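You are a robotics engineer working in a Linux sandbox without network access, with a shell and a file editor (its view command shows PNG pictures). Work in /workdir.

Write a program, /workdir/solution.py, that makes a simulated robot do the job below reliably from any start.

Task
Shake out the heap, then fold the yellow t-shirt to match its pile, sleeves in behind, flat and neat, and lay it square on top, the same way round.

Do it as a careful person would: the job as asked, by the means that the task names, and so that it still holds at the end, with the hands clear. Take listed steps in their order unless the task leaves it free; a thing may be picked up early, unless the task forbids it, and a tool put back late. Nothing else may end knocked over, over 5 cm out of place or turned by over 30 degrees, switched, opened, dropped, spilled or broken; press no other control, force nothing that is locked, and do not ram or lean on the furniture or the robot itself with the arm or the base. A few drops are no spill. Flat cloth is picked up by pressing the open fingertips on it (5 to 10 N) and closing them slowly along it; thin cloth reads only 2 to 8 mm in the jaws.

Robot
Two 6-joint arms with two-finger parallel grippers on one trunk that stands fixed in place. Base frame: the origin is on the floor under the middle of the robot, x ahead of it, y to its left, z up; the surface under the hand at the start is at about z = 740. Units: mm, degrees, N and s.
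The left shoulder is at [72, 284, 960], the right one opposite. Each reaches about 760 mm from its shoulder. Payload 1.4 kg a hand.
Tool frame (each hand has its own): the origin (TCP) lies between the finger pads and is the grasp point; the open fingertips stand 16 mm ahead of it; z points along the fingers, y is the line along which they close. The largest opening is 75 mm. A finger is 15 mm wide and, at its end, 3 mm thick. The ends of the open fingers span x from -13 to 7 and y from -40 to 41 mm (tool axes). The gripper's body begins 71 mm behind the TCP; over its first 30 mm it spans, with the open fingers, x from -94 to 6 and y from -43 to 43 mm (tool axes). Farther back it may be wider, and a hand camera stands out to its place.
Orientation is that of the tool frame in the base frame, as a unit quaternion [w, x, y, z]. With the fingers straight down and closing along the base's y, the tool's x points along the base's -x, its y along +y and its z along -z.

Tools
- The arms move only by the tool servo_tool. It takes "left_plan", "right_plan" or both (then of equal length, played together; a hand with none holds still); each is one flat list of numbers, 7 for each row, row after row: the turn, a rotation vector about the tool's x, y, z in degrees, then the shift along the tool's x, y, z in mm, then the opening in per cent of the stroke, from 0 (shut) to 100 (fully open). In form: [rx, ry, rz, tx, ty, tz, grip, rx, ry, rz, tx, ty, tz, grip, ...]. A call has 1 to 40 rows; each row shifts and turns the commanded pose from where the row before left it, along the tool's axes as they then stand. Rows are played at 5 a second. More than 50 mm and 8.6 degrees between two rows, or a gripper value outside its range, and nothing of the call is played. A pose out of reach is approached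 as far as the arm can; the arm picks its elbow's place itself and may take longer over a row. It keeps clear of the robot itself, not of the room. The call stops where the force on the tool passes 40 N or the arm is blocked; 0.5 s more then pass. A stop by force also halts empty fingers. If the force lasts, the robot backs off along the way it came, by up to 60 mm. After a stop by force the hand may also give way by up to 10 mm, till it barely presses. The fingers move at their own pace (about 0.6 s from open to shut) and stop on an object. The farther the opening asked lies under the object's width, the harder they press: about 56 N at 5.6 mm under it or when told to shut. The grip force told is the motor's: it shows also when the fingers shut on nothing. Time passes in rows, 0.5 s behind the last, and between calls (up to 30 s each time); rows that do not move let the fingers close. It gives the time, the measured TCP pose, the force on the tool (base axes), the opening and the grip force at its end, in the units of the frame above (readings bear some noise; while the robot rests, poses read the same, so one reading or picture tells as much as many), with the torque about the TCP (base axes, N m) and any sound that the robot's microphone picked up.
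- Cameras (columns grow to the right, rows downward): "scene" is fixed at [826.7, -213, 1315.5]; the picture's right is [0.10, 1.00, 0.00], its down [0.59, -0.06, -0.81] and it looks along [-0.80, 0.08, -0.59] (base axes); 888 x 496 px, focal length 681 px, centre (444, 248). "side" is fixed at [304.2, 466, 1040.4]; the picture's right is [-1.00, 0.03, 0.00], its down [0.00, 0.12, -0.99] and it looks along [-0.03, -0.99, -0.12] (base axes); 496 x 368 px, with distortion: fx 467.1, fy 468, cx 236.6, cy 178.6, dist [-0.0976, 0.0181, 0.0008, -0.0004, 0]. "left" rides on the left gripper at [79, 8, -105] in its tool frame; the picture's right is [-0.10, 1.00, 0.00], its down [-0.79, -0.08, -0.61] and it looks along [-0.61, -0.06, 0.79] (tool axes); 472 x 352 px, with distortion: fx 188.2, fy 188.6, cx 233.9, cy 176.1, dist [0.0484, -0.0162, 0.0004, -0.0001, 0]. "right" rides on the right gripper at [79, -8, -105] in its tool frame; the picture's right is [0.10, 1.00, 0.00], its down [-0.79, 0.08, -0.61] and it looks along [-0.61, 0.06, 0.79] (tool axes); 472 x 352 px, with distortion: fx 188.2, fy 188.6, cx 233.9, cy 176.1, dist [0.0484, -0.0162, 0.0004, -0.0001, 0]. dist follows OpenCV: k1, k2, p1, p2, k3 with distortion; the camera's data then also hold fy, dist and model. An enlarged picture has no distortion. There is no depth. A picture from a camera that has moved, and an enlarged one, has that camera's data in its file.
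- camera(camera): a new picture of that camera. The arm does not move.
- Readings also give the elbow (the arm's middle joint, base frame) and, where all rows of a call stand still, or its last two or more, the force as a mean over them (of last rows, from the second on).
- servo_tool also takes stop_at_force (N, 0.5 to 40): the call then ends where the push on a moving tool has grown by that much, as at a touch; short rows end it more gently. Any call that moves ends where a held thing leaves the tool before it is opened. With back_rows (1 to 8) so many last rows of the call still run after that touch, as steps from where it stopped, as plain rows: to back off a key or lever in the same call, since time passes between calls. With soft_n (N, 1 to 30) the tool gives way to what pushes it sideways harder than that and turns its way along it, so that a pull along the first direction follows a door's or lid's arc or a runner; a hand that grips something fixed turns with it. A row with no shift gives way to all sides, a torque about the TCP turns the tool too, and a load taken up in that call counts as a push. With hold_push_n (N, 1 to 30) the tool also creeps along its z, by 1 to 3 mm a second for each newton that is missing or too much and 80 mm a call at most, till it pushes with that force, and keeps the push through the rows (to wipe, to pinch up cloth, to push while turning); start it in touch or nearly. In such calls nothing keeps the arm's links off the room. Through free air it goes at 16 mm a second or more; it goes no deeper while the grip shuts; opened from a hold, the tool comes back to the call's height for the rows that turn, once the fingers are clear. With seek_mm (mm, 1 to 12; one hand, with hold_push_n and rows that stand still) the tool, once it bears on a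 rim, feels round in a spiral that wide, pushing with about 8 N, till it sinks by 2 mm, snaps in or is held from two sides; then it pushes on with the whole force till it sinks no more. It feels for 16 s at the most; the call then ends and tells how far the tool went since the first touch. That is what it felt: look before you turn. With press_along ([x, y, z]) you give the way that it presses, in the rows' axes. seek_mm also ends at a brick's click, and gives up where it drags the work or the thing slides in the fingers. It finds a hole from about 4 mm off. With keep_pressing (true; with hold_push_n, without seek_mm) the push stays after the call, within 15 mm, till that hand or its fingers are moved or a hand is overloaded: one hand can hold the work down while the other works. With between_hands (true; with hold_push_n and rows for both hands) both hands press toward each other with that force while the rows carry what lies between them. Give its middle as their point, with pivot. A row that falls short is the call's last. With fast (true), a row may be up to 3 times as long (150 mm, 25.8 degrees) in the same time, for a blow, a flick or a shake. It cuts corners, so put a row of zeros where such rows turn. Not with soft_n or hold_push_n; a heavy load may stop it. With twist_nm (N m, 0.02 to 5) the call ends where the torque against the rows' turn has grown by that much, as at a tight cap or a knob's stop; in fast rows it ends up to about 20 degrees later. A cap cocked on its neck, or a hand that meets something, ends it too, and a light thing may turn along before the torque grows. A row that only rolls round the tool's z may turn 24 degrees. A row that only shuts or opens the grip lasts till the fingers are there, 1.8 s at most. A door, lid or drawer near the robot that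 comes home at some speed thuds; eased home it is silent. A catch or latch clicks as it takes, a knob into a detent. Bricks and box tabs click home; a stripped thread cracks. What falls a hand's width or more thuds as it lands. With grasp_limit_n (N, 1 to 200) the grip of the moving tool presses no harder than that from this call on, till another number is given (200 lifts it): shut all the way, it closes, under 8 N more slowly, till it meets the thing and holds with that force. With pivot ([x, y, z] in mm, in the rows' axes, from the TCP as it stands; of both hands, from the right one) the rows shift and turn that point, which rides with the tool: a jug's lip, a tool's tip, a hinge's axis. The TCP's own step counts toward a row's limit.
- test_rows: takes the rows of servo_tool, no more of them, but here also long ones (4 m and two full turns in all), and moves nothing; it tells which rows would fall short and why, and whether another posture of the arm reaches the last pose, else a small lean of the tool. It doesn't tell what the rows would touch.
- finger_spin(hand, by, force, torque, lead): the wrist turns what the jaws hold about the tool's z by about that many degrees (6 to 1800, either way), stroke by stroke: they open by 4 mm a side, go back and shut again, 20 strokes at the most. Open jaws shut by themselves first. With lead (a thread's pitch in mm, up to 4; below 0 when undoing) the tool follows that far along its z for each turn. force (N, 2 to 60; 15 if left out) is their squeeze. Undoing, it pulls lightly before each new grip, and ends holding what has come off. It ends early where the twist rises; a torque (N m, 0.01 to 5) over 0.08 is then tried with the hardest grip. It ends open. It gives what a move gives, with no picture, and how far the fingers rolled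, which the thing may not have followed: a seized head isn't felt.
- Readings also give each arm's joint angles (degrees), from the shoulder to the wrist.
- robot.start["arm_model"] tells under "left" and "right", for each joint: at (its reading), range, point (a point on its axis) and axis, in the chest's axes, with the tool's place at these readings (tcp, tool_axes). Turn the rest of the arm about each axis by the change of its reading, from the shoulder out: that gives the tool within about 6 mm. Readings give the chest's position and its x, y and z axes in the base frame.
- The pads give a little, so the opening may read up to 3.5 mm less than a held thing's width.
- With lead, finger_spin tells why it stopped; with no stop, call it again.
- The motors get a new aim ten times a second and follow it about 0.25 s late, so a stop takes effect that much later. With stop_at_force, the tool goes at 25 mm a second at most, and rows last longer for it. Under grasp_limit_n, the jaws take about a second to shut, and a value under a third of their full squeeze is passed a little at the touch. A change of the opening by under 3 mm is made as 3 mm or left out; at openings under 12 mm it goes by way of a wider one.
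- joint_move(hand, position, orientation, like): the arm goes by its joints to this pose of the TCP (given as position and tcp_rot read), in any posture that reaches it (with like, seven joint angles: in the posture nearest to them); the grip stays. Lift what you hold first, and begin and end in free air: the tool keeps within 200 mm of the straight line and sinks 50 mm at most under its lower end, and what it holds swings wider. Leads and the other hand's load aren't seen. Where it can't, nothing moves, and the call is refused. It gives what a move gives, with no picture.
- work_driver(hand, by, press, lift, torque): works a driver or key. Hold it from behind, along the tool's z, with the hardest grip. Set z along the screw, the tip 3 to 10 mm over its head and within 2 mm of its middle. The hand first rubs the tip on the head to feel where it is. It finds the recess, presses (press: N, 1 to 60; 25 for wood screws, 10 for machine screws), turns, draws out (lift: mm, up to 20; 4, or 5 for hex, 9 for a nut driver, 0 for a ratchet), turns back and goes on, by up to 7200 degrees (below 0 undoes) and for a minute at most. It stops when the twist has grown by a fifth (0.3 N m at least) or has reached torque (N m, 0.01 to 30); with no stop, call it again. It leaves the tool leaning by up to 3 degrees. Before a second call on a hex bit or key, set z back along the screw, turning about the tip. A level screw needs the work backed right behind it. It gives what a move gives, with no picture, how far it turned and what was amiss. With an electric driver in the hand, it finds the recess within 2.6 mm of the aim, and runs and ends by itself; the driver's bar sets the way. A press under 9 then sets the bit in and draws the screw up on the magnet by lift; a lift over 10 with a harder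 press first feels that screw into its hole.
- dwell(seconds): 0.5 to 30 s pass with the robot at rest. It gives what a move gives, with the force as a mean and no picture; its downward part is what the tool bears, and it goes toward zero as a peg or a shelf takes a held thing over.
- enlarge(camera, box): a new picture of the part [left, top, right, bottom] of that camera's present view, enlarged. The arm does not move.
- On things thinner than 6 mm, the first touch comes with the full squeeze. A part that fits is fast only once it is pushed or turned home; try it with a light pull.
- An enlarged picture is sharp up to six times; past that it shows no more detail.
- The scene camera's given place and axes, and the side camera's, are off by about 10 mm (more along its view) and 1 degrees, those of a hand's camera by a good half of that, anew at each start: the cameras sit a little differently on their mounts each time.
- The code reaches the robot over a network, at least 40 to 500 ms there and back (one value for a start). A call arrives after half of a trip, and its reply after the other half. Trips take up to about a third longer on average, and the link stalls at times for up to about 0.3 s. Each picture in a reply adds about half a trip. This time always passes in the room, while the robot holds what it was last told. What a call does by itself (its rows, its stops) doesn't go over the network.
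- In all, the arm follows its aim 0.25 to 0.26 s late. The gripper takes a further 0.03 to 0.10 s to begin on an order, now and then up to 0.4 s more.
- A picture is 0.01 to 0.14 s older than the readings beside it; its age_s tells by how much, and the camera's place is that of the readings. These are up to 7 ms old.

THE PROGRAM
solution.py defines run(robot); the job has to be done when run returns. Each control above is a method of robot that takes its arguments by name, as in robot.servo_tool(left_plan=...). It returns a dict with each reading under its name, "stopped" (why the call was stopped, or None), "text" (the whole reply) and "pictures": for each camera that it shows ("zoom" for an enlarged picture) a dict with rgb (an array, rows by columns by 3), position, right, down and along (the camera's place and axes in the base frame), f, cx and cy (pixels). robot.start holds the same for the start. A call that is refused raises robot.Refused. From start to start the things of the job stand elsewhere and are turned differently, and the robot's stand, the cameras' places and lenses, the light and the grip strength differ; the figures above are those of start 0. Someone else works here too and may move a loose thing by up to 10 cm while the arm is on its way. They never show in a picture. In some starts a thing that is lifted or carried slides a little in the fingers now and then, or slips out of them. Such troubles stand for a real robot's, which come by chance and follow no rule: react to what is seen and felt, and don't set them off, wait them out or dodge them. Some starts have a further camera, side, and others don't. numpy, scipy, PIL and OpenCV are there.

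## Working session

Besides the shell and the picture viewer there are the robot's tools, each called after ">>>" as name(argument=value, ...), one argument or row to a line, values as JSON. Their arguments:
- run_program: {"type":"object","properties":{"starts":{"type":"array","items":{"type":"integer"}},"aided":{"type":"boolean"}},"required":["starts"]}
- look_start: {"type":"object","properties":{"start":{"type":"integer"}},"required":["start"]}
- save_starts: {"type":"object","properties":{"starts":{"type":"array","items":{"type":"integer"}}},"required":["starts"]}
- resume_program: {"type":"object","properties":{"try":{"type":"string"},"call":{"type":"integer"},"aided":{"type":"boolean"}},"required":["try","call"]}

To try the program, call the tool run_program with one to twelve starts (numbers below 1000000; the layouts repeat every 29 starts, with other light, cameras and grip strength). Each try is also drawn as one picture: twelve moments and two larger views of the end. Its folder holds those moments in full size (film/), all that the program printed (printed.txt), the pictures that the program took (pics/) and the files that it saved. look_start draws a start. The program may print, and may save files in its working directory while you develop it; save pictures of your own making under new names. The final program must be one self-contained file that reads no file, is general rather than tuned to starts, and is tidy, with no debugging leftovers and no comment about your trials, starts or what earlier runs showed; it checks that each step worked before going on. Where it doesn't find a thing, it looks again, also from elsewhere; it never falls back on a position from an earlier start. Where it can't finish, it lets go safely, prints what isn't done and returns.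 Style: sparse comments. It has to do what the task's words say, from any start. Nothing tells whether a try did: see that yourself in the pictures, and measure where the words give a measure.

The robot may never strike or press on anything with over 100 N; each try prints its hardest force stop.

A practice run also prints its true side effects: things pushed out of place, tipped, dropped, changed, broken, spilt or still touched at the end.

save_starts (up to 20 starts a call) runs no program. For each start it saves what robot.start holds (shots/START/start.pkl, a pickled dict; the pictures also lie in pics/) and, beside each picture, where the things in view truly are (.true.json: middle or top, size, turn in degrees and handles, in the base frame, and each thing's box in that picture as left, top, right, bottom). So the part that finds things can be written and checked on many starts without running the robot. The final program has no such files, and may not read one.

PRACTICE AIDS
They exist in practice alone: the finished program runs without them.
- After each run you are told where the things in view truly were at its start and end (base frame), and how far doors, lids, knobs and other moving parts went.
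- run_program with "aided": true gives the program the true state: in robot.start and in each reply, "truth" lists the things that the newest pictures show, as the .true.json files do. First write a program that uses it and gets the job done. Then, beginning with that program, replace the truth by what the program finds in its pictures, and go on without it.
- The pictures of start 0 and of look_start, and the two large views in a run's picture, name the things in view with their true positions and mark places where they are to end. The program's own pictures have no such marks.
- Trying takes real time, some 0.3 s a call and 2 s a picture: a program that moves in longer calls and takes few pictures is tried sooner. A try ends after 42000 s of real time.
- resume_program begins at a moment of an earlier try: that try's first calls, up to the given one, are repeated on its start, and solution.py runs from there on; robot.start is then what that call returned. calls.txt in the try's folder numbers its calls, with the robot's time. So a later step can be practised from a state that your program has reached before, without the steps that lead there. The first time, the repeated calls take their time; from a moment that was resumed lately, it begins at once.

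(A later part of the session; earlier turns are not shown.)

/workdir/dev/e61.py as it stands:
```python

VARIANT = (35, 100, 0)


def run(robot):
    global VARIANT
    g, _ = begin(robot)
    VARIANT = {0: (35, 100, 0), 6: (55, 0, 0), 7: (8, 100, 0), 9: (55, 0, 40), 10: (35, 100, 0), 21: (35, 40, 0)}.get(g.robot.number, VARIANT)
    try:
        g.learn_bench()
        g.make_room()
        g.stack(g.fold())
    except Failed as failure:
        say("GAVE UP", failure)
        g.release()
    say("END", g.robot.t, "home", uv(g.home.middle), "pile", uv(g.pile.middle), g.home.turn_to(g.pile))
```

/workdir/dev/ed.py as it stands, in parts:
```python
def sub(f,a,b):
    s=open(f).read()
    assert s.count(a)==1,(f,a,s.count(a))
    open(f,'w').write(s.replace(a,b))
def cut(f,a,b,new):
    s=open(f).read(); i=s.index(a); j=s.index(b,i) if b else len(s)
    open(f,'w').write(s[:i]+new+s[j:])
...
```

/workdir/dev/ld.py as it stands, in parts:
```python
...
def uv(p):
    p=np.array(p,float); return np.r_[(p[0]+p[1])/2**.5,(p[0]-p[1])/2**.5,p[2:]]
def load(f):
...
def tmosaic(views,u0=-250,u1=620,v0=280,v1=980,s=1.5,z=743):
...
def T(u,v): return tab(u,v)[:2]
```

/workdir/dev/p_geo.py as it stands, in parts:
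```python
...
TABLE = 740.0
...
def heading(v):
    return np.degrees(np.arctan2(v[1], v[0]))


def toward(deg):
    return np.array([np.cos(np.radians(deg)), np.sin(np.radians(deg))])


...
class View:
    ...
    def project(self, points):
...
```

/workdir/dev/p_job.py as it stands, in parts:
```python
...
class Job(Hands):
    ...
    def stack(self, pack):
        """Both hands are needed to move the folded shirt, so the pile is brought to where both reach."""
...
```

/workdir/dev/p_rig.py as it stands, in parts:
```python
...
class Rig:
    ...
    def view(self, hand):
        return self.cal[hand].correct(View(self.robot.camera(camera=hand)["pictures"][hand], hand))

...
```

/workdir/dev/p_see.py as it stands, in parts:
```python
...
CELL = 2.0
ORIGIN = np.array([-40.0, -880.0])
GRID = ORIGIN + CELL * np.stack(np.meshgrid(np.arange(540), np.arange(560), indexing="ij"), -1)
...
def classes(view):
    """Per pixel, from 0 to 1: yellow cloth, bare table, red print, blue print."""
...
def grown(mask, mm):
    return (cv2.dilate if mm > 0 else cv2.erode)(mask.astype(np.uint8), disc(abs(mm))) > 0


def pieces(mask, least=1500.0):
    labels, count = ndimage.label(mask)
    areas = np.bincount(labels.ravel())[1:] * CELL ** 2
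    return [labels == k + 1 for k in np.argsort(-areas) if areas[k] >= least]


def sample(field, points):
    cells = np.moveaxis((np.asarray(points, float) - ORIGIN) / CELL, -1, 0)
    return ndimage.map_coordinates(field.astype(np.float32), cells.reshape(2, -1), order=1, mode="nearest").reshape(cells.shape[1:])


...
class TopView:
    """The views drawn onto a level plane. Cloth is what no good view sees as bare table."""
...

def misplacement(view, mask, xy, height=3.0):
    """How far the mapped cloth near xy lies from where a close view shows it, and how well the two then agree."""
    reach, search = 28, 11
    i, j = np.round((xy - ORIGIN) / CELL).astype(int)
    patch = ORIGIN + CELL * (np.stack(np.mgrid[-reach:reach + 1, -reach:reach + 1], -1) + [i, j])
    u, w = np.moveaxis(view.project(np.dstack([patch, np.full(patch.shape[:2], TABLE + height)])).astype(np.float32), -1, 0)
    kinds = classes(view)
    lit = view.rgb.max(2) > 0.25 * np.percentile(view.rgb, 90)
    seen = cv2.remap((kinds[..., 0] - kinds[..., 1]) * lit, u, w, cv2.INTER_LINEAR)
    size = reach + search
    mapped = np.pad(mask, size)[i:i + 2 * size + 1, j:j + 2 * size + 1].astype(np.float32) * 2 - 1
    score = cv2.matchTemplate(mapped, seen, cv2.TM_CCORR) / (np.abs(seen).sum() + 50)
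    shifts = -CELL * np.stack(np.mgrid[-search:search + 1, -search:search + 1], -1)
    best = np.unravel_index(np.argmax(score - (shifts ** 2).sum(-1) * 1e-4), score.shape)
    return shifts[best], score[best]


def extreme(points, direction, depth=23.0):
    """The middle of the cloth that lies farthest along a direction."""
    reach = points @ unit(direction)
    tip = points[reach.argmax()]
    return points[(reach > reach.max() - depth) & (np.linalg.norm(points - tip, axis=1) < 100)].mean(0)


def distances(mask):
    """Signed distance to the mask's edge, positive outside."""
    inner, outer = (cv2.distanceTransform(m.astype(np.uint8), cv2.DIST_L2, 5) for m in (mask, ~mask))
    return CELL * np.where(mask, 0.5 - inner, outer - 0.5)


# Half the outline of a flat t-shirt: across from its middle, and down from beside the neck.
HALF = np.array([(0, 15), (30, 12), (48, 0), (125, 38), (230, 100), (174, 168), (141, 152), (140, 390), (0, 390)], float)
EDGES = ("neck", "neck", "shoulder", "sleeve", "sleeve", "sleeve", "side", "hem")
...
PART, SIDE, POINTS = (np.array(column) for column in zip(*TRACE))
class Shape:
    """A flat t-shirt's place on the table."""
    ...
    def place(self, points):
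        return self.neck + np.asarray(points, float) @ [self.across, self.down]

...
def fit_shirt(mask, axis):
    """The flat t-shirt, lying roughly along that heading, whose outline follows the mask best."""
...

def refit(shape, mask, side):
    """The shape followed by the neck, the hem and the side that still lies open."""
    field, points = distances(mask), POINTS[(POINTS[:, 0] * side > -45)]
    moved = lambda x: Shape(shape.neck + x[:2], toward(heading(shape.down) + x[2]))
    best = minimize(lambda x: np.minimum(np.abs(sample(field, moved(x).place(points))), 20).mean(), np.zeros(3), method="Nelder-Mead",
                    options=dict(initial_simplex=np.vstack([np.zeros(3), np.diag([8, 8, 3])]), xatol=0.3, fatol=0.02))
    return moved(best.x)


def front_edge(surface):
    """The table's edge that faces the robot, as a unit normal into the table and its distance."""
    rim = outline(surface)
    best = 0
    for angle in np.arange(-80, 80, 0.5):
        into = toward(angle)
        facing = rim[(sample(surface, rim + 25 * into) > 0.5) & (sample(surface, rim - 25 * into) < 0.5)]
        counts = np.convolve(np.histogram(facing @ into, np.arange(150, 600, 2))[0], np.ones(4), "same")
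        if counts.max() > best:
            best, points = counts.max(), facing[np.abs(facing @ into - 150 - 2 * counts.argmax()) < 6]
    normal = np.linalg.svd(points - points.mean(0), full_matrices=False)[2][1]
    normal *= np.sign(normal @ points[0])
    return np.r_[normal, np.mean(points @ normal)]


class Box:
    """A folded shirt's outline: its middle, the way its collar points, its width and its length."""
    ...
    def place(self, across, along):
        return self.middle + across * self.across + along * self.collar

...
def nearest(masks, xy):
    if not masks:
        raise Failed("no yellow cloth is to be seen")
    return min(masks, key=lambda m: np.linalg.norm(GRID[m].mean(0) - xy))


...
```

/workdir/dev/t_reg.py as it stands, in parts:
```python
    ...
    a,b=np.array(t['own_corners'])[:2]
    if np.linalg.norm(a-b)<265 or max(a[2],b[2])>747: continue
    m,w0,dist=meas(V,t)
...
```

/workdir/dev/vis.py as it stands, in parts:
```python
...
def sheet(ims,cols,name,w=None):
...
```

```bash
cd /workdir/dev; sed -i 's/if np.linalg.norm(a-b)<265 or max(a\[2\],b\[2\])>747: continue/if np.linalg.norm(a-b)<250 or max(a[2],b[2])>765: continue/' t_reg.py; python3 t_reg.py
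```

```text
053_start0/v084 274 [151. 139. 291. -11.] -> [149. 141. 290.  -9.] [[1, 3], [3, 2], [-4, -5]]
053_start0/v112 274 [138. 152. 290. 177.] -> [141. 155. 297. 189.] [[3, 3], [3, 3], [-6, -6]]
053_start2/v090 279 [155. 137. 292. -11.] -> [154. 137. 291.  -9.] [[1, 1], [1, 1], [-2, -2]]
053_start2/v102 277 [154. 136. 290.  -8.] -> [153. 137. 290.  -7.] [[1, 1], [1, 1], [-2, -2]]
053_start2/v119 276 [150. 136. 286.  -3.] -> [149. 137. 286.  -3.] [[0, 1], [0, 1], [-1, -3]]
053_start2/v142 267 [145. 142. 286.  -5.] -> [145. 142. 286.  -5.] [[0, 0], [0, 0], [0, 0]]
053_start2/v169 270 [147. 139. 286.  -5.] -> [146. 141. 287.  -4.] [[0, 2], [2, 1], [-2, -3]]
053_start2/v196 273 [150. 138. 288.  -7.] -> [149. 139. 289.  -6.] [[1, 1], [1, 1], [-2, -2]]
053_start2/v223 275 [151. 132. 283. -10.] -> [151. 134. 285.  -8.] [[2, 2], [1, 1], [-3, -3]]
053_start21/v091 265 [143. 146. 289.   6.] -> [143. 146. 289.   5.] [[0, 0], [0, 0], [1, 1]]
053_start21/v114 265 [134. 157. 291. 211.] -> [133. 157. 291. 214.] [[-1, 0], [-1, 0], [2, 0]]
053_start21/v126 265 [134. 157. 291. 225.] -> [134. 157. 291. 225.] [[0, 0], [0, 0], [0, 0]]
053_start21/v140 268 [129. 154. 283.  10.] -> [129. 154. 283.   9.] [[2, 0], [-1, 0], [-1, 0]]
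053_start21/v150 268 [129. 154. 283.  10.] -> [129. 154. 283.  10.] [[0, 0], [0, 0], [0, 0]]
053_start21/v160 268 [130. 154. 284.  11.] -> [129. 154. 283.  12.] [[0, 0], [0, 0], [1, 1]]
053_start21/v170 268 [131. 153. 284.  11.] -> [131. 154. 285.  11.] [[1, -1], [0, 0], [0, 0]]
053_start3/v083 270 [142. 149. 292.  13.] -> [142. 149. 292.  14.] [[-1, 0], [-1, 0], [2, 0]]
053_start3/v106 276 [145. 146. 291.   3.] -> [145. 146. 291.   4.] [[-1, 0], [-1, 0], [2, 0]]
053_start3/v120 253 [127. 113. 239.  20.] -> [127. 111. 238.  20.] [[0, -1], [0, -1], [0, 2]]
053_start3/v132 258 [128. 113. 241.  19.] -> [128. 112. 240.  19.] [[1, 1], [0, 0], [0, 0]]
053_start3/v146 255 [118. 108. 226.  24.] -> [119. 108. 227.  23.] [[0, 0], [0, 0], [-1, 1]]
053_start5/v091 279 [154. 137. 291.   8.] -> [154. 137. 291.   8.] [[0, 0], [0, 0], [0, 0]]
053_start5/v103 277 [154. 135. 290.   8.] -> [154. 136. 290.   8.] [[0, 0], [0, 0], [-1, -1]]
053_start5/v130 274 [152. 135. 288.   8.] -> [152. 136. 288.   8.] [[0, 1], [1, 0], [0, -1]]
053_start5/v157 272 [152. 136. 288.   8.] -> [152. 137. 289.   9.] [[-1, 1], [0, 0], [0, 0]]
053_start5/v184 274 [155. 132. 287.   6.] -> [155. 132. 287.   6.] [[0, 0], [0, 0], [0, 0]]
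053_start5/v196 275 [155. 134. 289.   7.] -> [155. 134. 289.   7.] [[0, 0], [0, 0], [0, 0]]
053_start5/v223 272 [154. 130. 284.   7.] -> [154. 131. 286.   7.] [[1, 1], [0, 0], [0, 0]]
053_start6/v091 267 [161. 129. 290.  -2.] -> [157. 133. 290.   1.] [[3, 5], [4, 3], [-7, -8]]
053_start6/v123 270 [147. 143. 290. 224.] -> [150. 147. 298. 216.] [[6, 5], [3, 2], [-8, -7]]
053_start6/v137 269 [145. 129. 274. 215.] -> [149. 128. 277. 218.] [[4, 5], [2, 0], [-6, -5]]
053_start6/v147 269 [146. 128. 274. 206.] -> [150. 125. 275. 212.] [[6, 5], [3, 2], [-8, -7]]
053_start6/v157 269 [146. 127. 272. 208.] -> [150. 127. 277. 212.] [[6, 5], [3, 2], [-9, -8]]
053_start6/v167 269 [146. 127. 272. 206.] -> [150. 126. 276. 213.] [[8, 6], [3, 1], [-11, -7]]
053_start6/v177 269 [147. 125. 272. 208.] -> [152. 125. 277. 210.] [[5, 4], [3, 2], [-8, -6]]
055_start1/v078 264 [152. 134. 286.   8.] -> [152. 135. 287.   8.] [[0, -1], [-1, 0], [0, 1]]
055_start1/v101 274 [147. 143. 290.  39.] -> [146. 143. 289.  38.] [[0, 0], [-1, -1], [0, 0]]
055_start10/v174 259 [139. 158. 296.  29.] -> [139. 158. 297.  29.] [[0, 0], [0, 0], [1, 1]]
055_start2/v086 267 [154. 131. 285. -11.] -> [154. 131. 285. -11.] [[0, 0], [0, 0], [-1, -1]]
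055_start2/v114 269 [152. 141. 293.  48.] -> [152. 141. 293.  46.] [[3, 1], [3, 1], [-7, -3]]
055_start2/v137 264 [168. 125. 292.  -6.] -> [166. 126. 292.  -5.] [[2, 1], [2, 1], [-5, -3]]
055_start21/v121 275 [151. 138. 289.   5.] -> [151. 138. 289.   5.] [[0, 0], [0, 0], [1, 1]]
055_start21/v145 279 [143. 145. 288.  13.] -> [144. 145. 289.  16.] [[-1, -1], [0, 0], [1, 1]]
055_start3/v079 270 [141. 150. 292.  12.] -> [142. 150. 292.  12.] [[-1, 1], [0, 0], [0, 0]]
055_start3/v102 270 [157. 140. 297.  12.] -> [157. 140. 298.  12.] [[0, 0], [0, 0], [1, 1]]
055_start4/v079 270 [150. 140. 290.   3.] -> [150. 140. 290.   4.] [[-1, 0], [0, -1], [1, 0]]
055_start4/v102 272 [147. 144. 291.  28.] -> [147. 144. 291.  29.] [[0, 0], [0, 0], [1, 1]]
055_start4/v125 273 [149. 141. 290.  10.] -> [149. 143. 291.  10.] [[0, 0], [0, 0], [1, 1]]
055_start5/v078 268 [160. 127. 287.   7.] -> [160. 127. 287.   7.] [[0, 0], [0, 0], [0, 0]]
055_start5/v101 275 [165. 130. 295.  19.] -> [165. 130. 295.  19.] [[0, 0], [0, 0], [0, 0]]
055_start5/v113 268 [170. 126. 296.  17.] -> [169. 125. 294.  15.] [[-1, 1], [0, 0], [0, 0]]
055_start6/v108 278 [169. 125. 293.  -4.] -> [166. 127. 293.  -1.] [[3, 4], [3, 4], [-6, -8]]
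055_start6/v131 260 [173. 118. 291.  30.] -> [170. 122. 291.  22.] [[7, 6], [2, 4], [-9, -10]]
055_start8/v095 279 [149. 139. 288.   8.] -> [149. 140. 290.   8.] [[-2, 1], [0, 0], [2, 0]]
055_start8/v118 286 [138. 148. 286.  27.] -> [138. 148. 286.  29.] [[-2, -1], [0, 0], [2, 0]]
055_start9/v114 274 [148. 140. 288.  16.] -> [150. 138. 288.  16.] [[-1, 3], [0, -1], [1, -2]]
```

```bash
cd /workdir/dev; mkdir -p old/c10; cp p_*.py old/c10/; cat ed.py; sed -n 30,140p fake.py
```

```text
def sub(f,a,b):
    s=open(f).read()
    assert s.count(a)==1,(f,a,s.count(a))
    open(f,'w').write(s.replace(a,b))
def cut(f,a,b,new):
    s=open(f).read(); i=s.index(a); j=s.index(b,i) if b else len(s)
    open(f,'w').write(s[:i]+new+s[j:])
G,R,S,H,J='p_geo.py','p_rig.py','p_see.py','p_hands.py','p_job.py'
                rows=np.array(kw[h+'_plan']).reshape(-1,7); assert len(rows)<=40
                p,R=s.pose[h]
                for r in rows:
                    assert np.linalg.norm(r[:3])<(25.8 if fast else 8.6) and np.linalg.norm(r[3:6])<(150 if fast else 50) and 0<=r[6]<=100,r
                    p=p+R@r[3:6]; R=R@Rot.from_rotvec(np.radians(r[:3])).as_matrix()
                    if S.slack(h,p+R@S.TCP_TO_TIP,R)<-2: print('unreachable',h,p,S.inverse(h,p,R))
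                s.pose[h]=p,R; s.grip[h]=r[6]
        s.t+=len(rows)*.2+.6
        return s.reply()
    def test_rows(s,**kw): return dict(text='every row is in reach')
    def dwell(s,seconds): s.t+=seconds; return s.reply()
    def camera(s,camera):
        pic=dict(s.start['pictures'][camera])
        if camera in s.pose:
            p,R=s.pose[camera]; place,axes=S.nominal_mount(camera); A=R@axes
            pic.update(position=p+R@(place+S.TCP_TO_TIP),right=A[:,0],down=A[:,1],along=A[:,2]); pic['rgb']=W.render(pic,camera)
        return dict(pictures={camera:pic},truth=s.start['truth'])
    def enlarge(s,camera,box):
        r=s.camera(camera); return dict(pictures={'zoom':r['pictures'][camera]})

class World:
    limit=0
    def setup(w,n,truth):
        w.du,w.dv=S.STAND[n]; w.A=n in (0,6,7,9,10,11,14,15,16,18,19,21,22,23,25,26,27)
        t=max([t for t in truth if 'folded' in t['name']] or [pickle.load(open('/workdir/dev/piles.pkl','rb')).get(n) or dict(centre=[*S.T(470,600),770],yaw=-135)],key=lambda t:t['centre'][2])
        w.pile=S.Shape(t['centre'][:2],S.toward(t['yaw']+90))
        w.state='heap'; w.shape=S.Shape(S.T(112+w.du,455+w.dv),(1,0)); w.cut=[230,230]; w.cor=[0,0]; w.up=False
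    def floor(w,p):
        return 772 if (abs(w.pile.local(p[:2]))<(62,78)).all() else 742
    def render(w,pic,hand):
        v=S.View(pic,hand); h,wd=352,472
        px=np.mgrid[0:h:2,0:wd:2][::-1].reshape(2,-1).T+.5
        P=v.on_plane(px,0); u,vv=(P[:,0]+P[:,1])/2**.5-w.du,(P[:,0]-P[:,1])/2**.5-w.dv
        im=np.tile([170,130,100],(len(P),1)); im[vv>870]=200
        im[(vv>350)&(vv<870)&(u<610)&(u>-450)]=(105,138,123)
        im[(np.hypot(u+190,vv-470)<35)|((u<-170)&(vv>530)&(vv<830))]=(170,130,100)
        Y=(200,190,130)
        def flower(x,y):
            im[np.hypot(x,y)<19]=(210,70,50); im[np.hypot(abs(x)-36,y-10)<13]=(110,105,170)
        x,y=w.shape.local(v.on_plane(px,4)).T
        if w.state=='heap':
            im[np.hypot(x,y)<85]=Y
            if not w.A: im[np.hypot(x+40,y+40)<12]=(210,70,50)
        elif w.state=='pack':
            im[(abs(x)<90)&(y>0)&(y<195)]=Y; flower(x,y-80)
        elif w.state in('flat','flop'):
            m=S.sample(w.shape.area(),v.on_plane(px,4))>.5
            m&=(x<w.cut[0])&(-x<w.cut[1])&(x<140+w.cor[0]*(170-y)+(y<170)*99)&(-x<140+w.cor[1]*(170-y)+(y<170)*99)
            if w.state=='flop': m&=y>110
            im[m]=Y
            if w.up: flower(x,y-135)
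        for z in (0,20,41):
            x,y=w.pile.local(v.on_plane(px,z)).T; im[(abs(x)<80)&(abs(y)<95)]=Y
        flower(x,15-y)
        return S.cv2.resize(im.reshape(h//2,wd//2,3).astype(np.uint8),(wd,h))
W=World()
def after(name,f,before=None):
    old=getattr(S.Job,name)
    def new(g,*a,**k):
        if before: before(g,*a)
        r=old(g,*a,**k); f(g,r,*a); return r
    setattr(S.Job,name,new)
def lane(g,r,*a): W.lane=r
def laid(g,r,*a):
    start,end=W.lane; way=S.unit(end-start); W.limit=0
    if W.state=='heap': W.state,W.up,W.shape='flop',W.A,S.Shape(end+way*110,-way)
    else: W.state,W.up,W.shape='flat',False,S.Shape(end-way*378,way)
def hold(g,*a): W.limit=420 if W.state=='heap' else 262
def cut(g,r,shape,sign,xy,*a):
    k=int(sign*shape.across@W.shape.across<0)
    if shape.local(xy)[1]>250: W.cor[k]=.27
    else: W.cut[k]=90
def twisted(g,r,*a): W.A=False
def slid(g,r,start,goal,closing,turn,*a):
    R=S.rot(S.UP,turn)[:2,:2]
    W.shape=S.Shape(goal+R@(W.shape.neck-start),R@W.shape.down)
def halved(g,r,*a): W.state,W.shape='pack',S.Shape(W.shape.place((0,390)),-W.shape.down)
def drawn(g,r,start,goal,*a): W.pile=S.Shape(W.pile.neck+goal-start,W.pile.down)
def onto(g,r,*a): W.state='gone'
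def shunted(g,r,points):
    z,c,_,_=S.pushed(S.as_complex(W.pile.neck),S.as_complex(W.pile.down),(160,190),*W.push); W.pile=S.Shape(S.as_point(z),S.as_point(c))
oldbest=S.best_push
def best(pile,*a):
    W.push=oldbest(pile,*a); return W.push
S.best_push=best
for n,f in dict(twist=twisted,lane=lane,fold_edge=cut,slide=slid,fold_in_half=halved,draw=drawn,draw_onto=onto,shunt=shunted).items(): after(n,f)
after('shake_and_lay',laid,hold)
def _cal(c,v):
    for k in c.values(): k.clear=np.ones((352,472),bool); k.colour=np.log(np.array([109/142,142/127.]))
    for w in v: c[w.hand].correct(w)
    return 0.0
S.calibrate=_cal
f=Fake(int(sys.argv[1])); S.run(f)
L=open('log.txt').read().split('\n')
print('start',sys.argv[1],[l.strip() for l in L if 'FAILED' in l or 'GAVE' in l or 'END' in l], 'pushes',sum(' push ' in l for l in L),'slides',sum('slid ' in l for l in L))
```

```bash
cd /workdir/dev; python3 - <<'E'
from ed import *
# seeing
sub(S,'(174, 168), (141, 152), (140, 390), (0, 390)]','(176, 168), (145, 152), (145, 390), (0, 390)]')
cut(S,'def misplacement(','def extreme(','''def patch(view, xy, reach, height):
    """The square of a level plane around xy as a view shows it (1 for cloth, -1 for table, else 0), and its points."""
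    points = ORIGIN + CELL * (np.stack(np.mgrid[-reach:reach + 1, -reach:reach + 1], -1) + np.round((xy - ORIGIN) / CELL))
    u, w = np.moveaxis(view.project(np.dstack([points, np.full(points.shape[:2], TABLE + height)])).astype(np.float32), -1, 0)
    kinds = classes(view)
    lit = view.rgb.max(2) > 0.25 * np.percentile(view.rgb, 90)
    return cv2.remap((kinds[..., 0] - kinds[..., 1]) * lit, u, w, cv2.INTER_LINEAR), points


def best_shift(score, cost):
    search = len(score) // 2
    shifts = CELL * np.stack(np.mgrid[-search:search + 1, -search:search + 1], -1)
    best = np.unravel_index(np.argmax(score - (shifts ** 2).sum(-1) * cost), score.shape)
    return shifts[best], score[best]


def misplacement(view, mask, xy, height=3.0):
    """How far the cloth near xy, as a close view shows it, lies from where it was mapped, and how well the two then agree."""
    seen, points = patch(view, xy, 39, height)
    seen = seen[11:-11, 11:-11]
    shift, score = best_shift(cv2.matchTemplate(2 * sample(mask, points) - 1, seen, cv2.TM_CCORR) / (np.abs(seen).sum() + 50), 1e-4)
    return -shift, score


def align(views, mask):
    """Shifts a row of views so that each shows the edges of the flat cloth where its neighbour does."""
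    layers, shifts = [], [np.zeros(2)]
    for v in views:
        seen, points = patch(v, GRID[mask].mean(0), 150, 3)
        layers.append(seen * (np.linalg.norm(points - v.p[:2], axis=-1) < v.p[2] - TABLE))
    near = sample(grown(mask, 24), points)
    for first, second in zip(layers, layers[1:]):
        weight = near * abs(second) * grown(grown(abs(first) > 0.5, 8), -28)
        score = -cv2.matchTemplate(first, second[10:-10, 10:-10], cv2.TM_SQDIFF, mask=weight[10:-10, 10:-10])
        shifts.append(shifts[-1] + best_shift(score, 0.4)[0])
    for v, shift in zip(views, shifts - np.mean(shifts, axis=0)):
        v.p = v.p + np.r_[shift, 0]


def to_rim(mask, xy, way):
    steps = np.arange(0, 100, 1.0)
    return steps[np.r_[sample(mask, xy + np.outer(steps[:-1], way)) < 0.5, True].argmax()]


''')
cut(S,'def refit(','def front_edge(','''def refit(shape, mask, sides):
    """The shape followed by its neck, its hem and the sides that still lie open."""
    field, points = distances(mask), POINTS[(abs(POINTS[:, 0]) < 66) | np.isin(SIDE, sides)]
    weight = np.where(points[:, 1] < 20, 4, 1)
    moved = lambda x: Shape(shape.neck + x[:2], toward(heading(shape.down) + x[2]))
    best = minimize(lambda x: np.minimum(np.abs(sample(field, moved(x).place(points))), 20) @ weight / weight.sum(), np.zeros(3), method="Nelder-Mead",
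                    options=dict(initial_simplex=np.vstack([np.zeros(3), np.diag([8, 8, 3])]), xatol=0.3, fatol=0.02))
    return moved(best.x)


''')
E
cat > t_reg2.py <<'E'
from ld import *
ims=[]
for f,sides in (('055_start3/v144',[1]),('055_start3/v172',[]),('055_start5/v182',[]),('055_start6/v131',[1,-1]),('055_start6/v173',[1]),('055_start6/v201',[]),('055_start21/v187',[1]),('055_start21/v215',[]),('055_start2/v114',[1,-1])):
    d=load('../runs/'+f+'_shirt.pkl'); t=d['truth']['yellow t-shirt']; V=d['views']
    get=lambda: nearest(pieces(TopView(V,4).cloth,9000),np.array(t['centre'][:2]))
    P=[v.p for v in V]; align(V,get()); m=get()
    print(f,[uv(v.p-p)[:2].round().tolist() for v,p in zip(V,P)])
    if len(sides)==2: s=fit_shirt(m,45)
    else:
        b=Box(m,T(1,0)); s=Shape(np.array(t['neck'][:2])+T(20,16),T(-1,0.03)); s=refit(s,m,sides)
    im,pt=tmosaic(V,-200,360,350,890 if 1 else 0,1.4)
    for p in s.place(POINTS): cv2.circle(im,pt(p),1,(255,0,0),-1)
    cv2.circle(im,pt(t['neck']),2,(255,0,255),-1);cv2.circle(im,pt(s.neck),2,(0,0,255),-1)
    ims.append(im)
sheet(ims,5,'a')
E
python3 t_reg2.py
```

```text
055_start3/v144 [[-0.0, -0.0], [-0.0, -0.0], [1.0, 1.0]]
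055_start3/v172 [[-2.0, -0.0], [0.0, -0.0], [2.0, 1.0]]
055_start5/v182 [[1.0, -1.0], [1.0, -1.0], [-2.0, 2.0]]
055_start6/v131 [[6.0, 8.0], [3.0, 5.0], [-8.0, -12.0]]
055_start6/v173 [[3.0, 1.0], [2.0, 3.0], [-5.0, -4.0]]
055_start6/v201 [[2.0, 0.0], [2.0, 3.0], [-5.0, -4.0]]
055_start21/v187 [[-0.0, -0.0], [-0.0, -0.0], [1.0, 1.0]]
055_start21/v215 [[-2.0, -2.0], [-0.0, -0.0], [2.0, 2.0]]
055_start2/v114 [[3.0, 1.0], [3.0, 1.0], [-7.0, -3.0]]
```

```bash
cd /workdir/dev; wc -l p_*.py dv.py e61.py fake.py; cat p_geo.py p_rig.py
```

```text
  288 p_geo.py
  275 p_hands.py
  386 p_job.py
  177 p_rig.py
  266 p_see.py
  164 dv.py
   16 e61.py
  124 fake.py
 1696 total
import copy
import itertools
import re
from collections import namedtuple
from contextlib import suppress

import cv2
import numpy as np
from scipy import ndimage
from scipy.optimize import least_squares, minimize
from scipy.spatial.transform import Rotation

TABLE = 740.0
X, Y, UP = np.eye(3)
BASE = {"left": np.array([60.0, 300.0, 960.0]), "right": np.array([60.0, -300.0, 960.0])}
UPPER, FORE, ELBOW_KINK = 264.0, 252.2, 13.76
LINKS = np.array([[0, 0, UPPER], [-60.0, 0, 245.0], [0, 0, 74.0]])
# A hand's position is the point between its fingertips; all offsets are in tool axes.
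TCP_TO_TIP = np.array([-3.0, 0.0, 16.0])
WRIST_TO_TIP = np.array([41.0, 0.0, 182.4])
FINGERTIPS = np.array([[7.3, -40.0, 0.0], [7.3, 40.0, 0.0]])


class Failed(Exception):
    pass


class Stopped(Failed):
    pass


class OutOfReach(Failed):
    pass


# ---------------------------------------------------------------- geometry

def unit(v):
    v = np.asarray(v, float)
    return v / (np.linalg.norm(v) + 1e-12)


def rot(axis, deg):
    if np.ndim(deg):
        return turned(np.outer(deg, unit(axis)))
    return cv2.Rodrigues(unit(axis) * np.radians(deg))[0]


def rotvec(R):
    return np.degrees(Rotation.from_matrix(R).as_rotvec())


def turned(deg):
    return Rotation.from_rotvec(np.radians(deg)).as_matrix()


def heading(v):
    return np.degrees(np.arctan2(v[1], v[0]))


def toward(deg):
    return np.array([np.cos(np.radians(deg)), np.sin(np.radians(deg))])


def wrap(deg, period=360.0):
    return (deg + period / 2) % period - period / 2


def left_of(v):
    return np.array([-v[1], v[0]])


def at(xy, height=0.0):
    return np.array([xy[0], xy[1], TABLE + height])


def radial(hand, p):
    return heading(np.asarray(p[:2]) - BASE[hand][:2])


def axes_of(hand, p, stance):
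    """Tool axes for a stance: (lean outward from straight down, lean sideways, roll)."""
    lean, side, roll = stance
    return rot(UP, radial(hand, p)) @ rot(Y, 180 - lean) @ rot(X, -side) @ rot(UP, roll)


def stance_of(hand, p, R):
    M = rot(UP, -radial(hand, p)) @ R
    lean = np.degrees(np.arctan2(M[0, 2], -M[2, 2]))
    return np.array([lean, np.degrees(np.arcsin(np.clip(M[1, 2], -1, 1))), np.degrees(np.arctan2(M[1, 0], M[1, 1]))])


def forward(hand, q):
    R = rot(UP, q[0])
    p = BASE[hand] + R @ [20.0, 0, 0]
    for angle, link in zip(q[1:4], LINKS):
        R = R @ rot(Y, angle)
        p = p + R @ link
    R = R @ rot(X, -q[4]) @ rot(UP, q[5])
    return p + R @ WRIST_TO_TIP, R


def inverse(hand, p, R):
    """Joint angles for a pose (or many), and by how many mm the arm could still stretch."""
    wx, wy, wz = (p - R @ WRIST_TO_TIP - BASE[hand]).T
    base = np.arctan2(wy, wx)
    x, y, up = np.moveaxis(R, (-2, -1), (0, 1))
    out, across = x * np.cos(base) + y * np.sin(base), y * np.cos(base) - x * np.sin(base)
    pitch = np.arctan2(out[2], up[2]) % (2 * np.pi)
    r = np.hypot(wx, wy) - 20 - 74 * np.sin(pitch)
    h = wz - 74 * np.cos(pitch)
    d = np.hypot(r, h)
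    bend = np.arccos(np.clip((d * d - UPPER ** 2 - FORE ** 2) / (2 * UPPER * FORE), -1, 1))
    shoulder = np.arctan2(r, h) - np.arctan2(FORE * np.sin(bend), UPPER + FORE * np.cos(bend))
    elbow = bend + np.radians(ELBOW_KINK)
    unrolled = out * np.cos(pitch) - up * np.sin(pitch)
    wrist = pitch - shoulder - elbow, np.arcsin(np.clip(across[2], -1, 1)), np.arctan2(-unrolled[1], unrolled[0])
    return np.degrees([base, shoulder, elbow, *wrist]), UPPER + FORE - d


def slack(hand, p, R):
    """Margin to the nearest limit of reach or of a joint; negative when out of reach."""
    q, spare = inverse(hand, p, R)
    return np.min([0.7 * spare, 118 - q[1], q[1] + 55, 155 - q[2], 88 - abs(q[3]), 88 - abs(q[4]), 116 - abs(q[5])], axis=0)


# ---------------------------------------------------------------- cameras

def orthonormal(M):
    u, _, vt = np.linalg.svd(M)
    return u @ vt


def nominal_mount(hand):
    s = 1.0 if hand == "left" else -1.0
    axes = np.array([[-0.0995 * s, 0.995, 0.0], [-0.787, -0.079 * s, -0.612], [-0.609, -0.061 * s, 0.791]])
    return np.array([82.0, 7.5 * s, -121.0]), orthonormal(axes.T)


class View:
    def __init__(self, picture, hand):
        self.hand = hand
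        self.rgb = np.ascontiguousarray(picture["rgb"])
        self.K = np.array([[picture["f"], 0, picture["cx"]], [0, picture.get("fy", picture["f"]), picture["cy"]], [0, 0, 1.0]])
        self.dist = np.zeros(5) if picture.get("dist") is None else np.asarray(picture["dist"], float)
        self.p = np.asarray(picture["position"], float)
        self.R = orthonormal(np.column_stack([picture["right"], picture["down"], picture["along"]]))
        place, axes = nominal_mount(hand)
        tool = self.R @ axes.T
        self.q = inverse(hand, self.p - tool @ place, tool)[0]

    def project(self, points):
        c = (np.asarray(points, float) - self.p) @ self.R
        z = np.maximum(c[..., 2], 1e-6)
        x, y = c[..., 0] / z, c[..., 1] / z
        r2 = x * x + y * y
        k1, k2, p1, p2 = self.dist[:4]
        s = 1 + k1 * r2 + k2 * r2 * r2
        u = self.K[0, 0] * (x * s + 2 * p1 * x * y + p2 * (r2 + 2 * x * x)) + self.K[0, 2]
        v = self.K[1, 1] * (y * s + p1 * (r2 + 2 * y * y) + 2 * p2 * x * y) + self.K[1, 2]
        return np.where((r2 < 2.6)[..., None], np.stack([u, v], -1), -1000.0)

    def bearings(self, pixels):
        xy = cv2.undistortPoints(np.asarray(pixels, float).reshape(-1, 1, 2), self.K, self.dist).reshape(-1, 2)
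        b = np.column_stack([xy, np.ones(len(xy))])
        return b / np.linalg.norm(b, axis=1, keepdims=True)

    def on_plane(self, pixels, height=0.0):
        rays = self.bearings(pixels) @ self.R.T if len(pixels) else np.zeros((0, 3))
        return self.p[:2] + rays[:, :2] * ((TABLE + height - self.p[2]) / np.minimum(rays[:, 2:], -1e-3))


class Calibration:
    """Joint offsets, sag under gravity and the camera's seat, found from the hand's own pictures."""

    SPREAD = np.r_[1.5, 0.03, 0.8, 1.8, 1.5, 3.5, [7.0] * 3, [0.4] * 3, 0.02, [0.15] * 3]
    MEAN = np.r_[np.zeros(14), 0.6, -0.55]

    def __init__(self, hand):
        self.hand = hand
        self.x = self.MEAN.copy()
        self.clear = self.colour = None

    def error(self, q):
        s, e, w, yaw = np.radians(q[1:5])
        hand = np.sin(s + e + w) * np.cos(yaw)
        fore = np.sin(s + e - 0.24) + 0.4 * hand
        load = np.array([np.sin(s) + 0.7 * fore, fore, hand, -np.cos(s + e + w) * np.sin(yaw)])
        return self.x[:6] + np.r_[0.0, self.x[12:] * load, 0.0]

    def true_pose(self, p, R):
        q = inverse(self.hand, p, R)[0]
        return forward(self.hand, q + self.error(q))

    def read_pose(self, p, R):
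        q = inverse(self.hand, p, R)[0]
        return forward(self.hand, q - self.error(q))

    def mount(self):
        place, axes = nominal_mount(self.hand)
        return place + self.x[6:9], turned(self.x[9:12]) @ axes

    def correct(self, view):
        p, R = forward(self.hand, view.q + self.error(view.q))
        place, axes = self.mount()
        view.p, view.R, view.clear, view.colour = p + R @ place, R @ axes, self.clear, self.colour
        return view


def calibrate(cals, views):
    """Fits both arms at once so that their pictures agree; the right arm's base defines the frame."""
    tips = {}
    for hand, cal in cals.items():
        own = [v for v in views if v.hand == hand]
        gripper = gripper_mask(own)
        cal.clear = ndimage.binary_erosion(~gripper, iterations=4)
        cal.colour = table_colour(own, cal.clear)
        tips[hand] = own[0].bearings(fingertips(gripper))
    i, j, a, b = matches(views, cals)

    def residuals(x):
        rest = [x[len(x) // 2] * 50]
        for (hand, cal), part in zip(cals.items(), np.split(x, 2)):
            cal.x = part
            place, axes = cal.mount()
            rest += [*np.cross(FINGERTIPS - place, tips[hand] @ axes.T).ravel() * 3, *(part - cal.MEAN) / cal.SPREAD * 3]
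        for v in views:
            cals[v.hand].correct(v)
        P, R = np.array([v.p for v in views]), np.array([v.R for v in views])
        ra, rb = np.einsum("nij,nj->ni", R[i], a), np.einsum("nij,nj->ni", R[j], b)
        na, nb = np.cross(P[i] - P[j], ra), np.cross(P[i] - P[j], rb)
        return 190 * np.sum(na * rb, 1) / np.sqrt(np.sum(na * na + nb * nb, 1) + 1), rest

    x = np.tile(Calibration.MEAN, 2)
    for scale in (4.0, 1.5, 0.7):
        def robust(x):
            off, rest = residuals(x)
            return np.r_[np.sign(off) * scale * np.sqrt(np.log1p((off / scale) ** 2)), rest]
        x = least_squares(robust, x, x_scale=np.tile(Calibration.SPREAD, 2), max_nfev=8).x
    return np.percentile(np.abs(residuals(x)[0]), 40)


def gripper_mask(views):
    """The hand's own parts: what is dark in all the views and joins the lower edge, but not the upper third."""
    light = np.percentile([cv2.GaussianBlur(v.rgb, (3, 3), 0).max(2) for v in views], 85, axis=0)
    h, w = light.shape
    own, room = np.percentile(light[-h // 4:, w // 3:-w // 3], 35), np.percentile(light[:h // 3], 30)
    for share in (0.48, 0.4, 0.32, 0.24, 0.16):
        labels, _ = ndimage.label(light < own + share * (room - own))
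        mask = ndimage.binary_fill_holes(labels == np.bincount(labels[-h // 5:, w // 3:-w // 3].ravel())[1:].argmax() + 1)
        if not mask[:h // 3].any():
            apart = np.abs(np.diff(fingertips(mask), axis=0))[0]
            if 0.42 < apart[0] / views[0].K[0, 0] < 0.75 and 0.03 < apart[1] / apart[0] < 0.15:
                return mask
    raise Failed("a hand camera does not show its fingers")


def fingertips(gripper):
    top = np.where(gripper.any(0), gripper.argmax(0), len(gripper))
    middle = int(np.mean(np.nonzero(top < top.min() + 60)))
    tips = []
    for side in (np.arange(middle), np.arange(middle, len(top))):
        row = top[side].min()
        tips.append([side[top[side] <= row + 2].mean(), row - 1.0])
    return np.array(tips)


def matches(views, cals):
    sift = cv2.SIFT_create(1200, contrastThreshold=0.008)
    found = []
    for v in views:
        points, d = sift.detectAndCompute(cv2.cvtColor(v.rgb, cv2.COLOR_RGB2GRAY), cals[v.hand].clear.astype(np.uint8))
        found.append((v.bearings(np.array([k.pt for k in points]) - 0.25), np.sqrt(d / d.sum(1, keepdims=True))))
    pairs = []
    for i, (bi, di) in enumerate(found):
        for j, (bj, dj) in enumerate(found[:i]):
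            m = np.array([(a.queryIdx, a.trainIdx) for a, b in cv2.BFMatcher().knnMatch(di, dj, k=2) if a.distance < 0.78 * b.distance])
            if len(m) < 12:
                continue
            a, b = bi[m[:, 0]], bj[m[:, 1]]
            _, good = cv2.findEssentialMat(a[:, :2] / a[:, 2:], b[:, :2] / b[:, 2:], np.eye(3), cv2.RANSAC, 0.999, 1 / 190)
            if good is not None and good.sum() >= 10:
                keep = np.nonzero(good.ravel())[0]
                keep = keep[::1 + len(keep) // 50]
                pairs += [(i, j, a[k], b[k]) for k in keep]
    if len(pairs) < 100:
        raise Failed("too few landmarks to calibrate the hand camera")
    return [np.array(column) for column in zip(*pairs)]


# ---------------------------------------------------------------- moving

BULK = np.array([[82.0, 0, -121], [9, -30, -87], [9, 30, -87], [-80, -30, -90], [-80, 30, -90]])
LEANS = np.array([1.5 * k * sign for k in range(70) for sign in (1, -1)])
CLEARANCE, BEAM = 125.0, 175.0


def reachable(hand, p, R, front=None):
    """Whether the arm takes these poses with its camera and body clear of the table and of the beam that bears the arms."""
    parts = np.asarray(p)[..., None, :] + BULK @ np.swapaxes(R, -1, -2)
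    clear = parts[..., 2] > min(TABLE, np.min(p[..., 2])) + 18
    if front is not None:
        clear |= parts[..., :2] @ front[:2] < front[2] - 35
    clear &= (parts[..., 0] > BEAM) | (parts[..., 2] > 930)
    return (slack(hand, p, R) >= 3) & clear.all(-1)


def lean_for(hand, p, stance, front):
    """The stance, leaning as nearly as it does, in which the arm reaches p; None if there is none."""
    side, roll = np.clip(stance[1:], [-75, -108], [75, 108])
    leans = np.clip(stance[0] + LEANS, -50, 100)
    good = reachable(hand, p, axes_of(hand, p, (leans, side, roll)), front)
    return np.array([leans[good.argmax()], side, roll]) if good.any() else None


def within_reach(hand, p, stance, front):
    """The nearest pose that the arm reaches: first by leaning the tool, then by falling short."""
    p = np.array(p, float)
    for _ in range(80):
        found = lean_for(hand, p, stance, front)
        if found is not None:
            return p, found
        out = p - BASE[hand]
        p = p - 4 * unit(out) * np.sign(np.linalg.norm(out) - 400)
    raise Failed("a pose lies out of reach")


def skeleton(hand, p, R):
    q = inverse(hand, p, R)[0]
    M = rot(UP, q[0])
    joints = [BASE[hand] - 70 * UP, BASE[hand] + 20 * M[:, 0]]
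    for angle, link in zip(q[1:4], LINKS):
        M = M @ rot(Y, angle)
        joints.append(joints[-1] + M @ link)
    joints = np.array(joints + [p + R @ part for part in ([-41, 0, -106], [3, 0, -46], [-41, 0, -106], [58, 0, -121])])
    return np.linspace(joints[:-1], joints[1:], 8).reshape(-1, 3)


def gap(poses):
    left, right = (skeleton(h, *poses[h]) for h in BASE)
    return np.linalg.norm(left[:, None] - right, axis=2).min()


def polar(hand, head, radius, z):
    return np.r_[BASE[hand][:2] + radius * toward(head), z]


class Rig:
    def __init__(self, robot):
        self.robot, self.last = robot, robot.start
        self.cal = {h: Calibration(h) for h in BASE}
        self.front = None
        self.command = {h: self.reading(h) for h in BASE}
        self.grip = {h: min(100.0, robot.start[h + "_opening"] / 0.75) for h in BASE}

    def reading(self, hand):
        w, x, y, z = self.last[hand + "_tcp_rot"]
        R = Rotation.from_quat([x, y, z, w]).as_matrix()
        return self.last[hand + "_position"] + R @ TCP_TO_TIP, R

    def position(self, hand):
        return self.cal[hand].true_pose(*self.reading(hand))[0]

    def target(self, hand):
        p, R = self.cal[hand].true_pose(*self.command[hand])
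        return p, stance_of(hand, p, R)

    def force(self, hand):
        return np.array(self.last[hand + "_ft_force"], float)

    def opening(self, hand):
        return self.last[hand + "_opening"]

    def plan(self, paths, speed, turn):
        """Poses row by row. A path's points are (position, stance, grip); None keeps the one before."""
        now = {h: np.r_[(*self.target(h), self.grip[h])] for h in paths}
        rows = {h: [] for h in paths}
        for points in zip(*paths.values()):
            ends = {}
            for h, (p, stance, grip, *_) in zip(paths, points):
                p, stance = within_reach(h, now[h][:3] if p is None else p, now[h][3:6] if stance is None else stance, self.front)
                ends[h] = np.r_[p, stance, now[h][6] if grip is None else grip]
            count = max([1, *points[0][3:]] + [np.linalg.norm((ends[h] - now[h])[:3]) / speed for h in paths]
                        + [(np.linalg.norm((ends[h] - now[h])[3:6])) / turn for h in paths])
            for h in paths:
                for k in np.linspace(0, 1, int(np.ceil(count - 0.05)) + 1)[1:]:
                    state = now[h] + k * (ends[h] - now[h])
                    p, stance = within_reach(h, state[:3], state[3:6], self.front)
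                    rows[h].append((*self.cal[h].read_pose(p, axes_of(h, p, stance)), state[6]))
            now = ends
        return rows

    def rows(self, paths, speed, turn):
        """The servo rows of each hand, and the commanded pose after each row."""
        rows, poses = {h: [] for h in paths}, {h: [self.command[h]] for h in paths}
        for step in zip(*self.plan(paths, speed, turn).values()):
            now = {**self.command, **{h: pose[:2] for h, pose in zip(paths, step)}}
            if gap(now) < min(CLEARANCE, gap(self.command) - 5):
                raise Stopped("the arms would come too close")
            turns = {h: rotvec(poses[h][-1][1].T @ now[h][1]) for h in paths}
            shifts = {h: now[h][0] - poses[h][-1][0] for h in paths}
            parts = 1 + int(max(max(np.linalg.norm(turns[h]) / 25, np.linalg.norm(shifts[h]) / 140) for h in paths))
            for h, (_, _, grip) in zip(paths, step):
                for _ in range(parts):
                    p, R = poses[h][-1]
                    spin, shift = turns[h] / parts, shifts[h] / parts
                    rows[h].append([*spin, *(R.T @ shift + TCP_TO_TIP - turned(spin) @ TCP_TO_TIP), grip])
                    poses[h].append((p + shift, R @ turned(spin)))
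        return rows, poses

    def possible(self, **paths):
        try:
            rows, _ = self.rows(paths, 110.0, 24.0)
            reply = self.robot.test_rows(**{h + "_plan": np.ravel(r[:40]).tolist() for h, r in rows.items()})
        except (Failed, self.robot.Refused):
            return False
        return "fall short" not in reply["text"]

    def go(self, speed=60.0, turn=12.0, **paths):
        """Moves one or both hands; raises Stopped if the motion is cut short."""
        rows, poses = self.rows(paths, speed, turn)
        for first in range(0, len(next(iter(rows.values()))), 40):
            part = {h: np.array(r[first:first + 40]) for h, r in rows.items()}
            every = np.vstack(list(part.values()))
            fast = np.linalg.norm(every[:, :3], axis=1).max() > 8.5 or np.linalg.norm(every[:, 3:6], axis=1).max() > 49
            self.last = self.robot.servo_tool(fast=bool(fast), **{h + "_plan": r.ravel().tolist() for h, r in part.items()})
            short = re.search(r"out of reach, approached as far as the arm can: row (\d+)", self.last["text"])
            for h, r in part.items():
                done = min(int(short.group(1)), len(r)) if short else len(r)
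                self.command[h], self.grip[h] = poses[h][first + done], r[done - 1, 6]
                if self.last["stopped"]:
                    self.command[h] = self.reading(h)
                    self.grip[h] = 0.0 if self.opening(h) < 12 else min(100.0, self.opening(h) / 0.75)
            if short or self.last["stopped"]:
                raise Stopped(self.last["stopped"] or "a pose was out of reach")

    def view(self, hand):
        return self.cal[hand].correct(View(self.robot.camera(camera=hand)["pictures"][hand], hand))

    def look(self, hand, p, stance):
        self.go(**{hand: [(p, stance, 100), (None, None, None)]})
        return self.view(hand)

    def park(self, hand):
        self.go(**{hand: [(PARKED[hand], (10, 0, 0), 100)]})

    def calibrate(self):
        self.park("left")
        views = [self.look("right", polar("right", *pose[:3]), pose[3:]) for pose in SURVEY["right"]]
        self.park("right")
        views += [self.look("left", polar("left", *pose[:3]), pose[3:]) for pose in SURVEY["left"]]
        self.park("left")
        self.fit = calibrate(self.cal, views)
        return views


PARKED = {"left": np.array([330.0, 200.0, 985.0]), "right": np.array([280.0, -400.0, 995.0])}
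# heading, radius, height; lean, side lean, roll
SURVEY = {
    "right": [(-30, 230, 985, 0, 0, 0), (-25, 330, 995, 5, 15, -50), (-22, 465, 955, 10, 20, -95), (-8, 545, 935, 25, 0, -60),
              (5, 570, 965, 35, -15, 0), (22, 485, 985, 22, -15, 50), (25, 365, 995, 10, -25, 95), (10, 265, 1025, 10, 0, 45),
              (0, 310, 1125, 32, 0, 0), (15, 175, 965, 15, 20, -20), (-15, 205, 925, 10, -20, 25), (0, 325, 925, -15, 0, 0)],
    "left": [(-45, 385, 985, 15, 0, 0), (-42, 525, 965, 25, -20, 60), (-48, 590, 965, 35, -10, 100), (-55, 610, 950, 40, 10, 10),
             (-62, 550, 975, 28, 20, -50), (-62, 445, 1035, 25, 10, -95), (-55, 410, 1115, 38, -15, -20), (-52, 485, 895, 15, 0, 25)],
}
```

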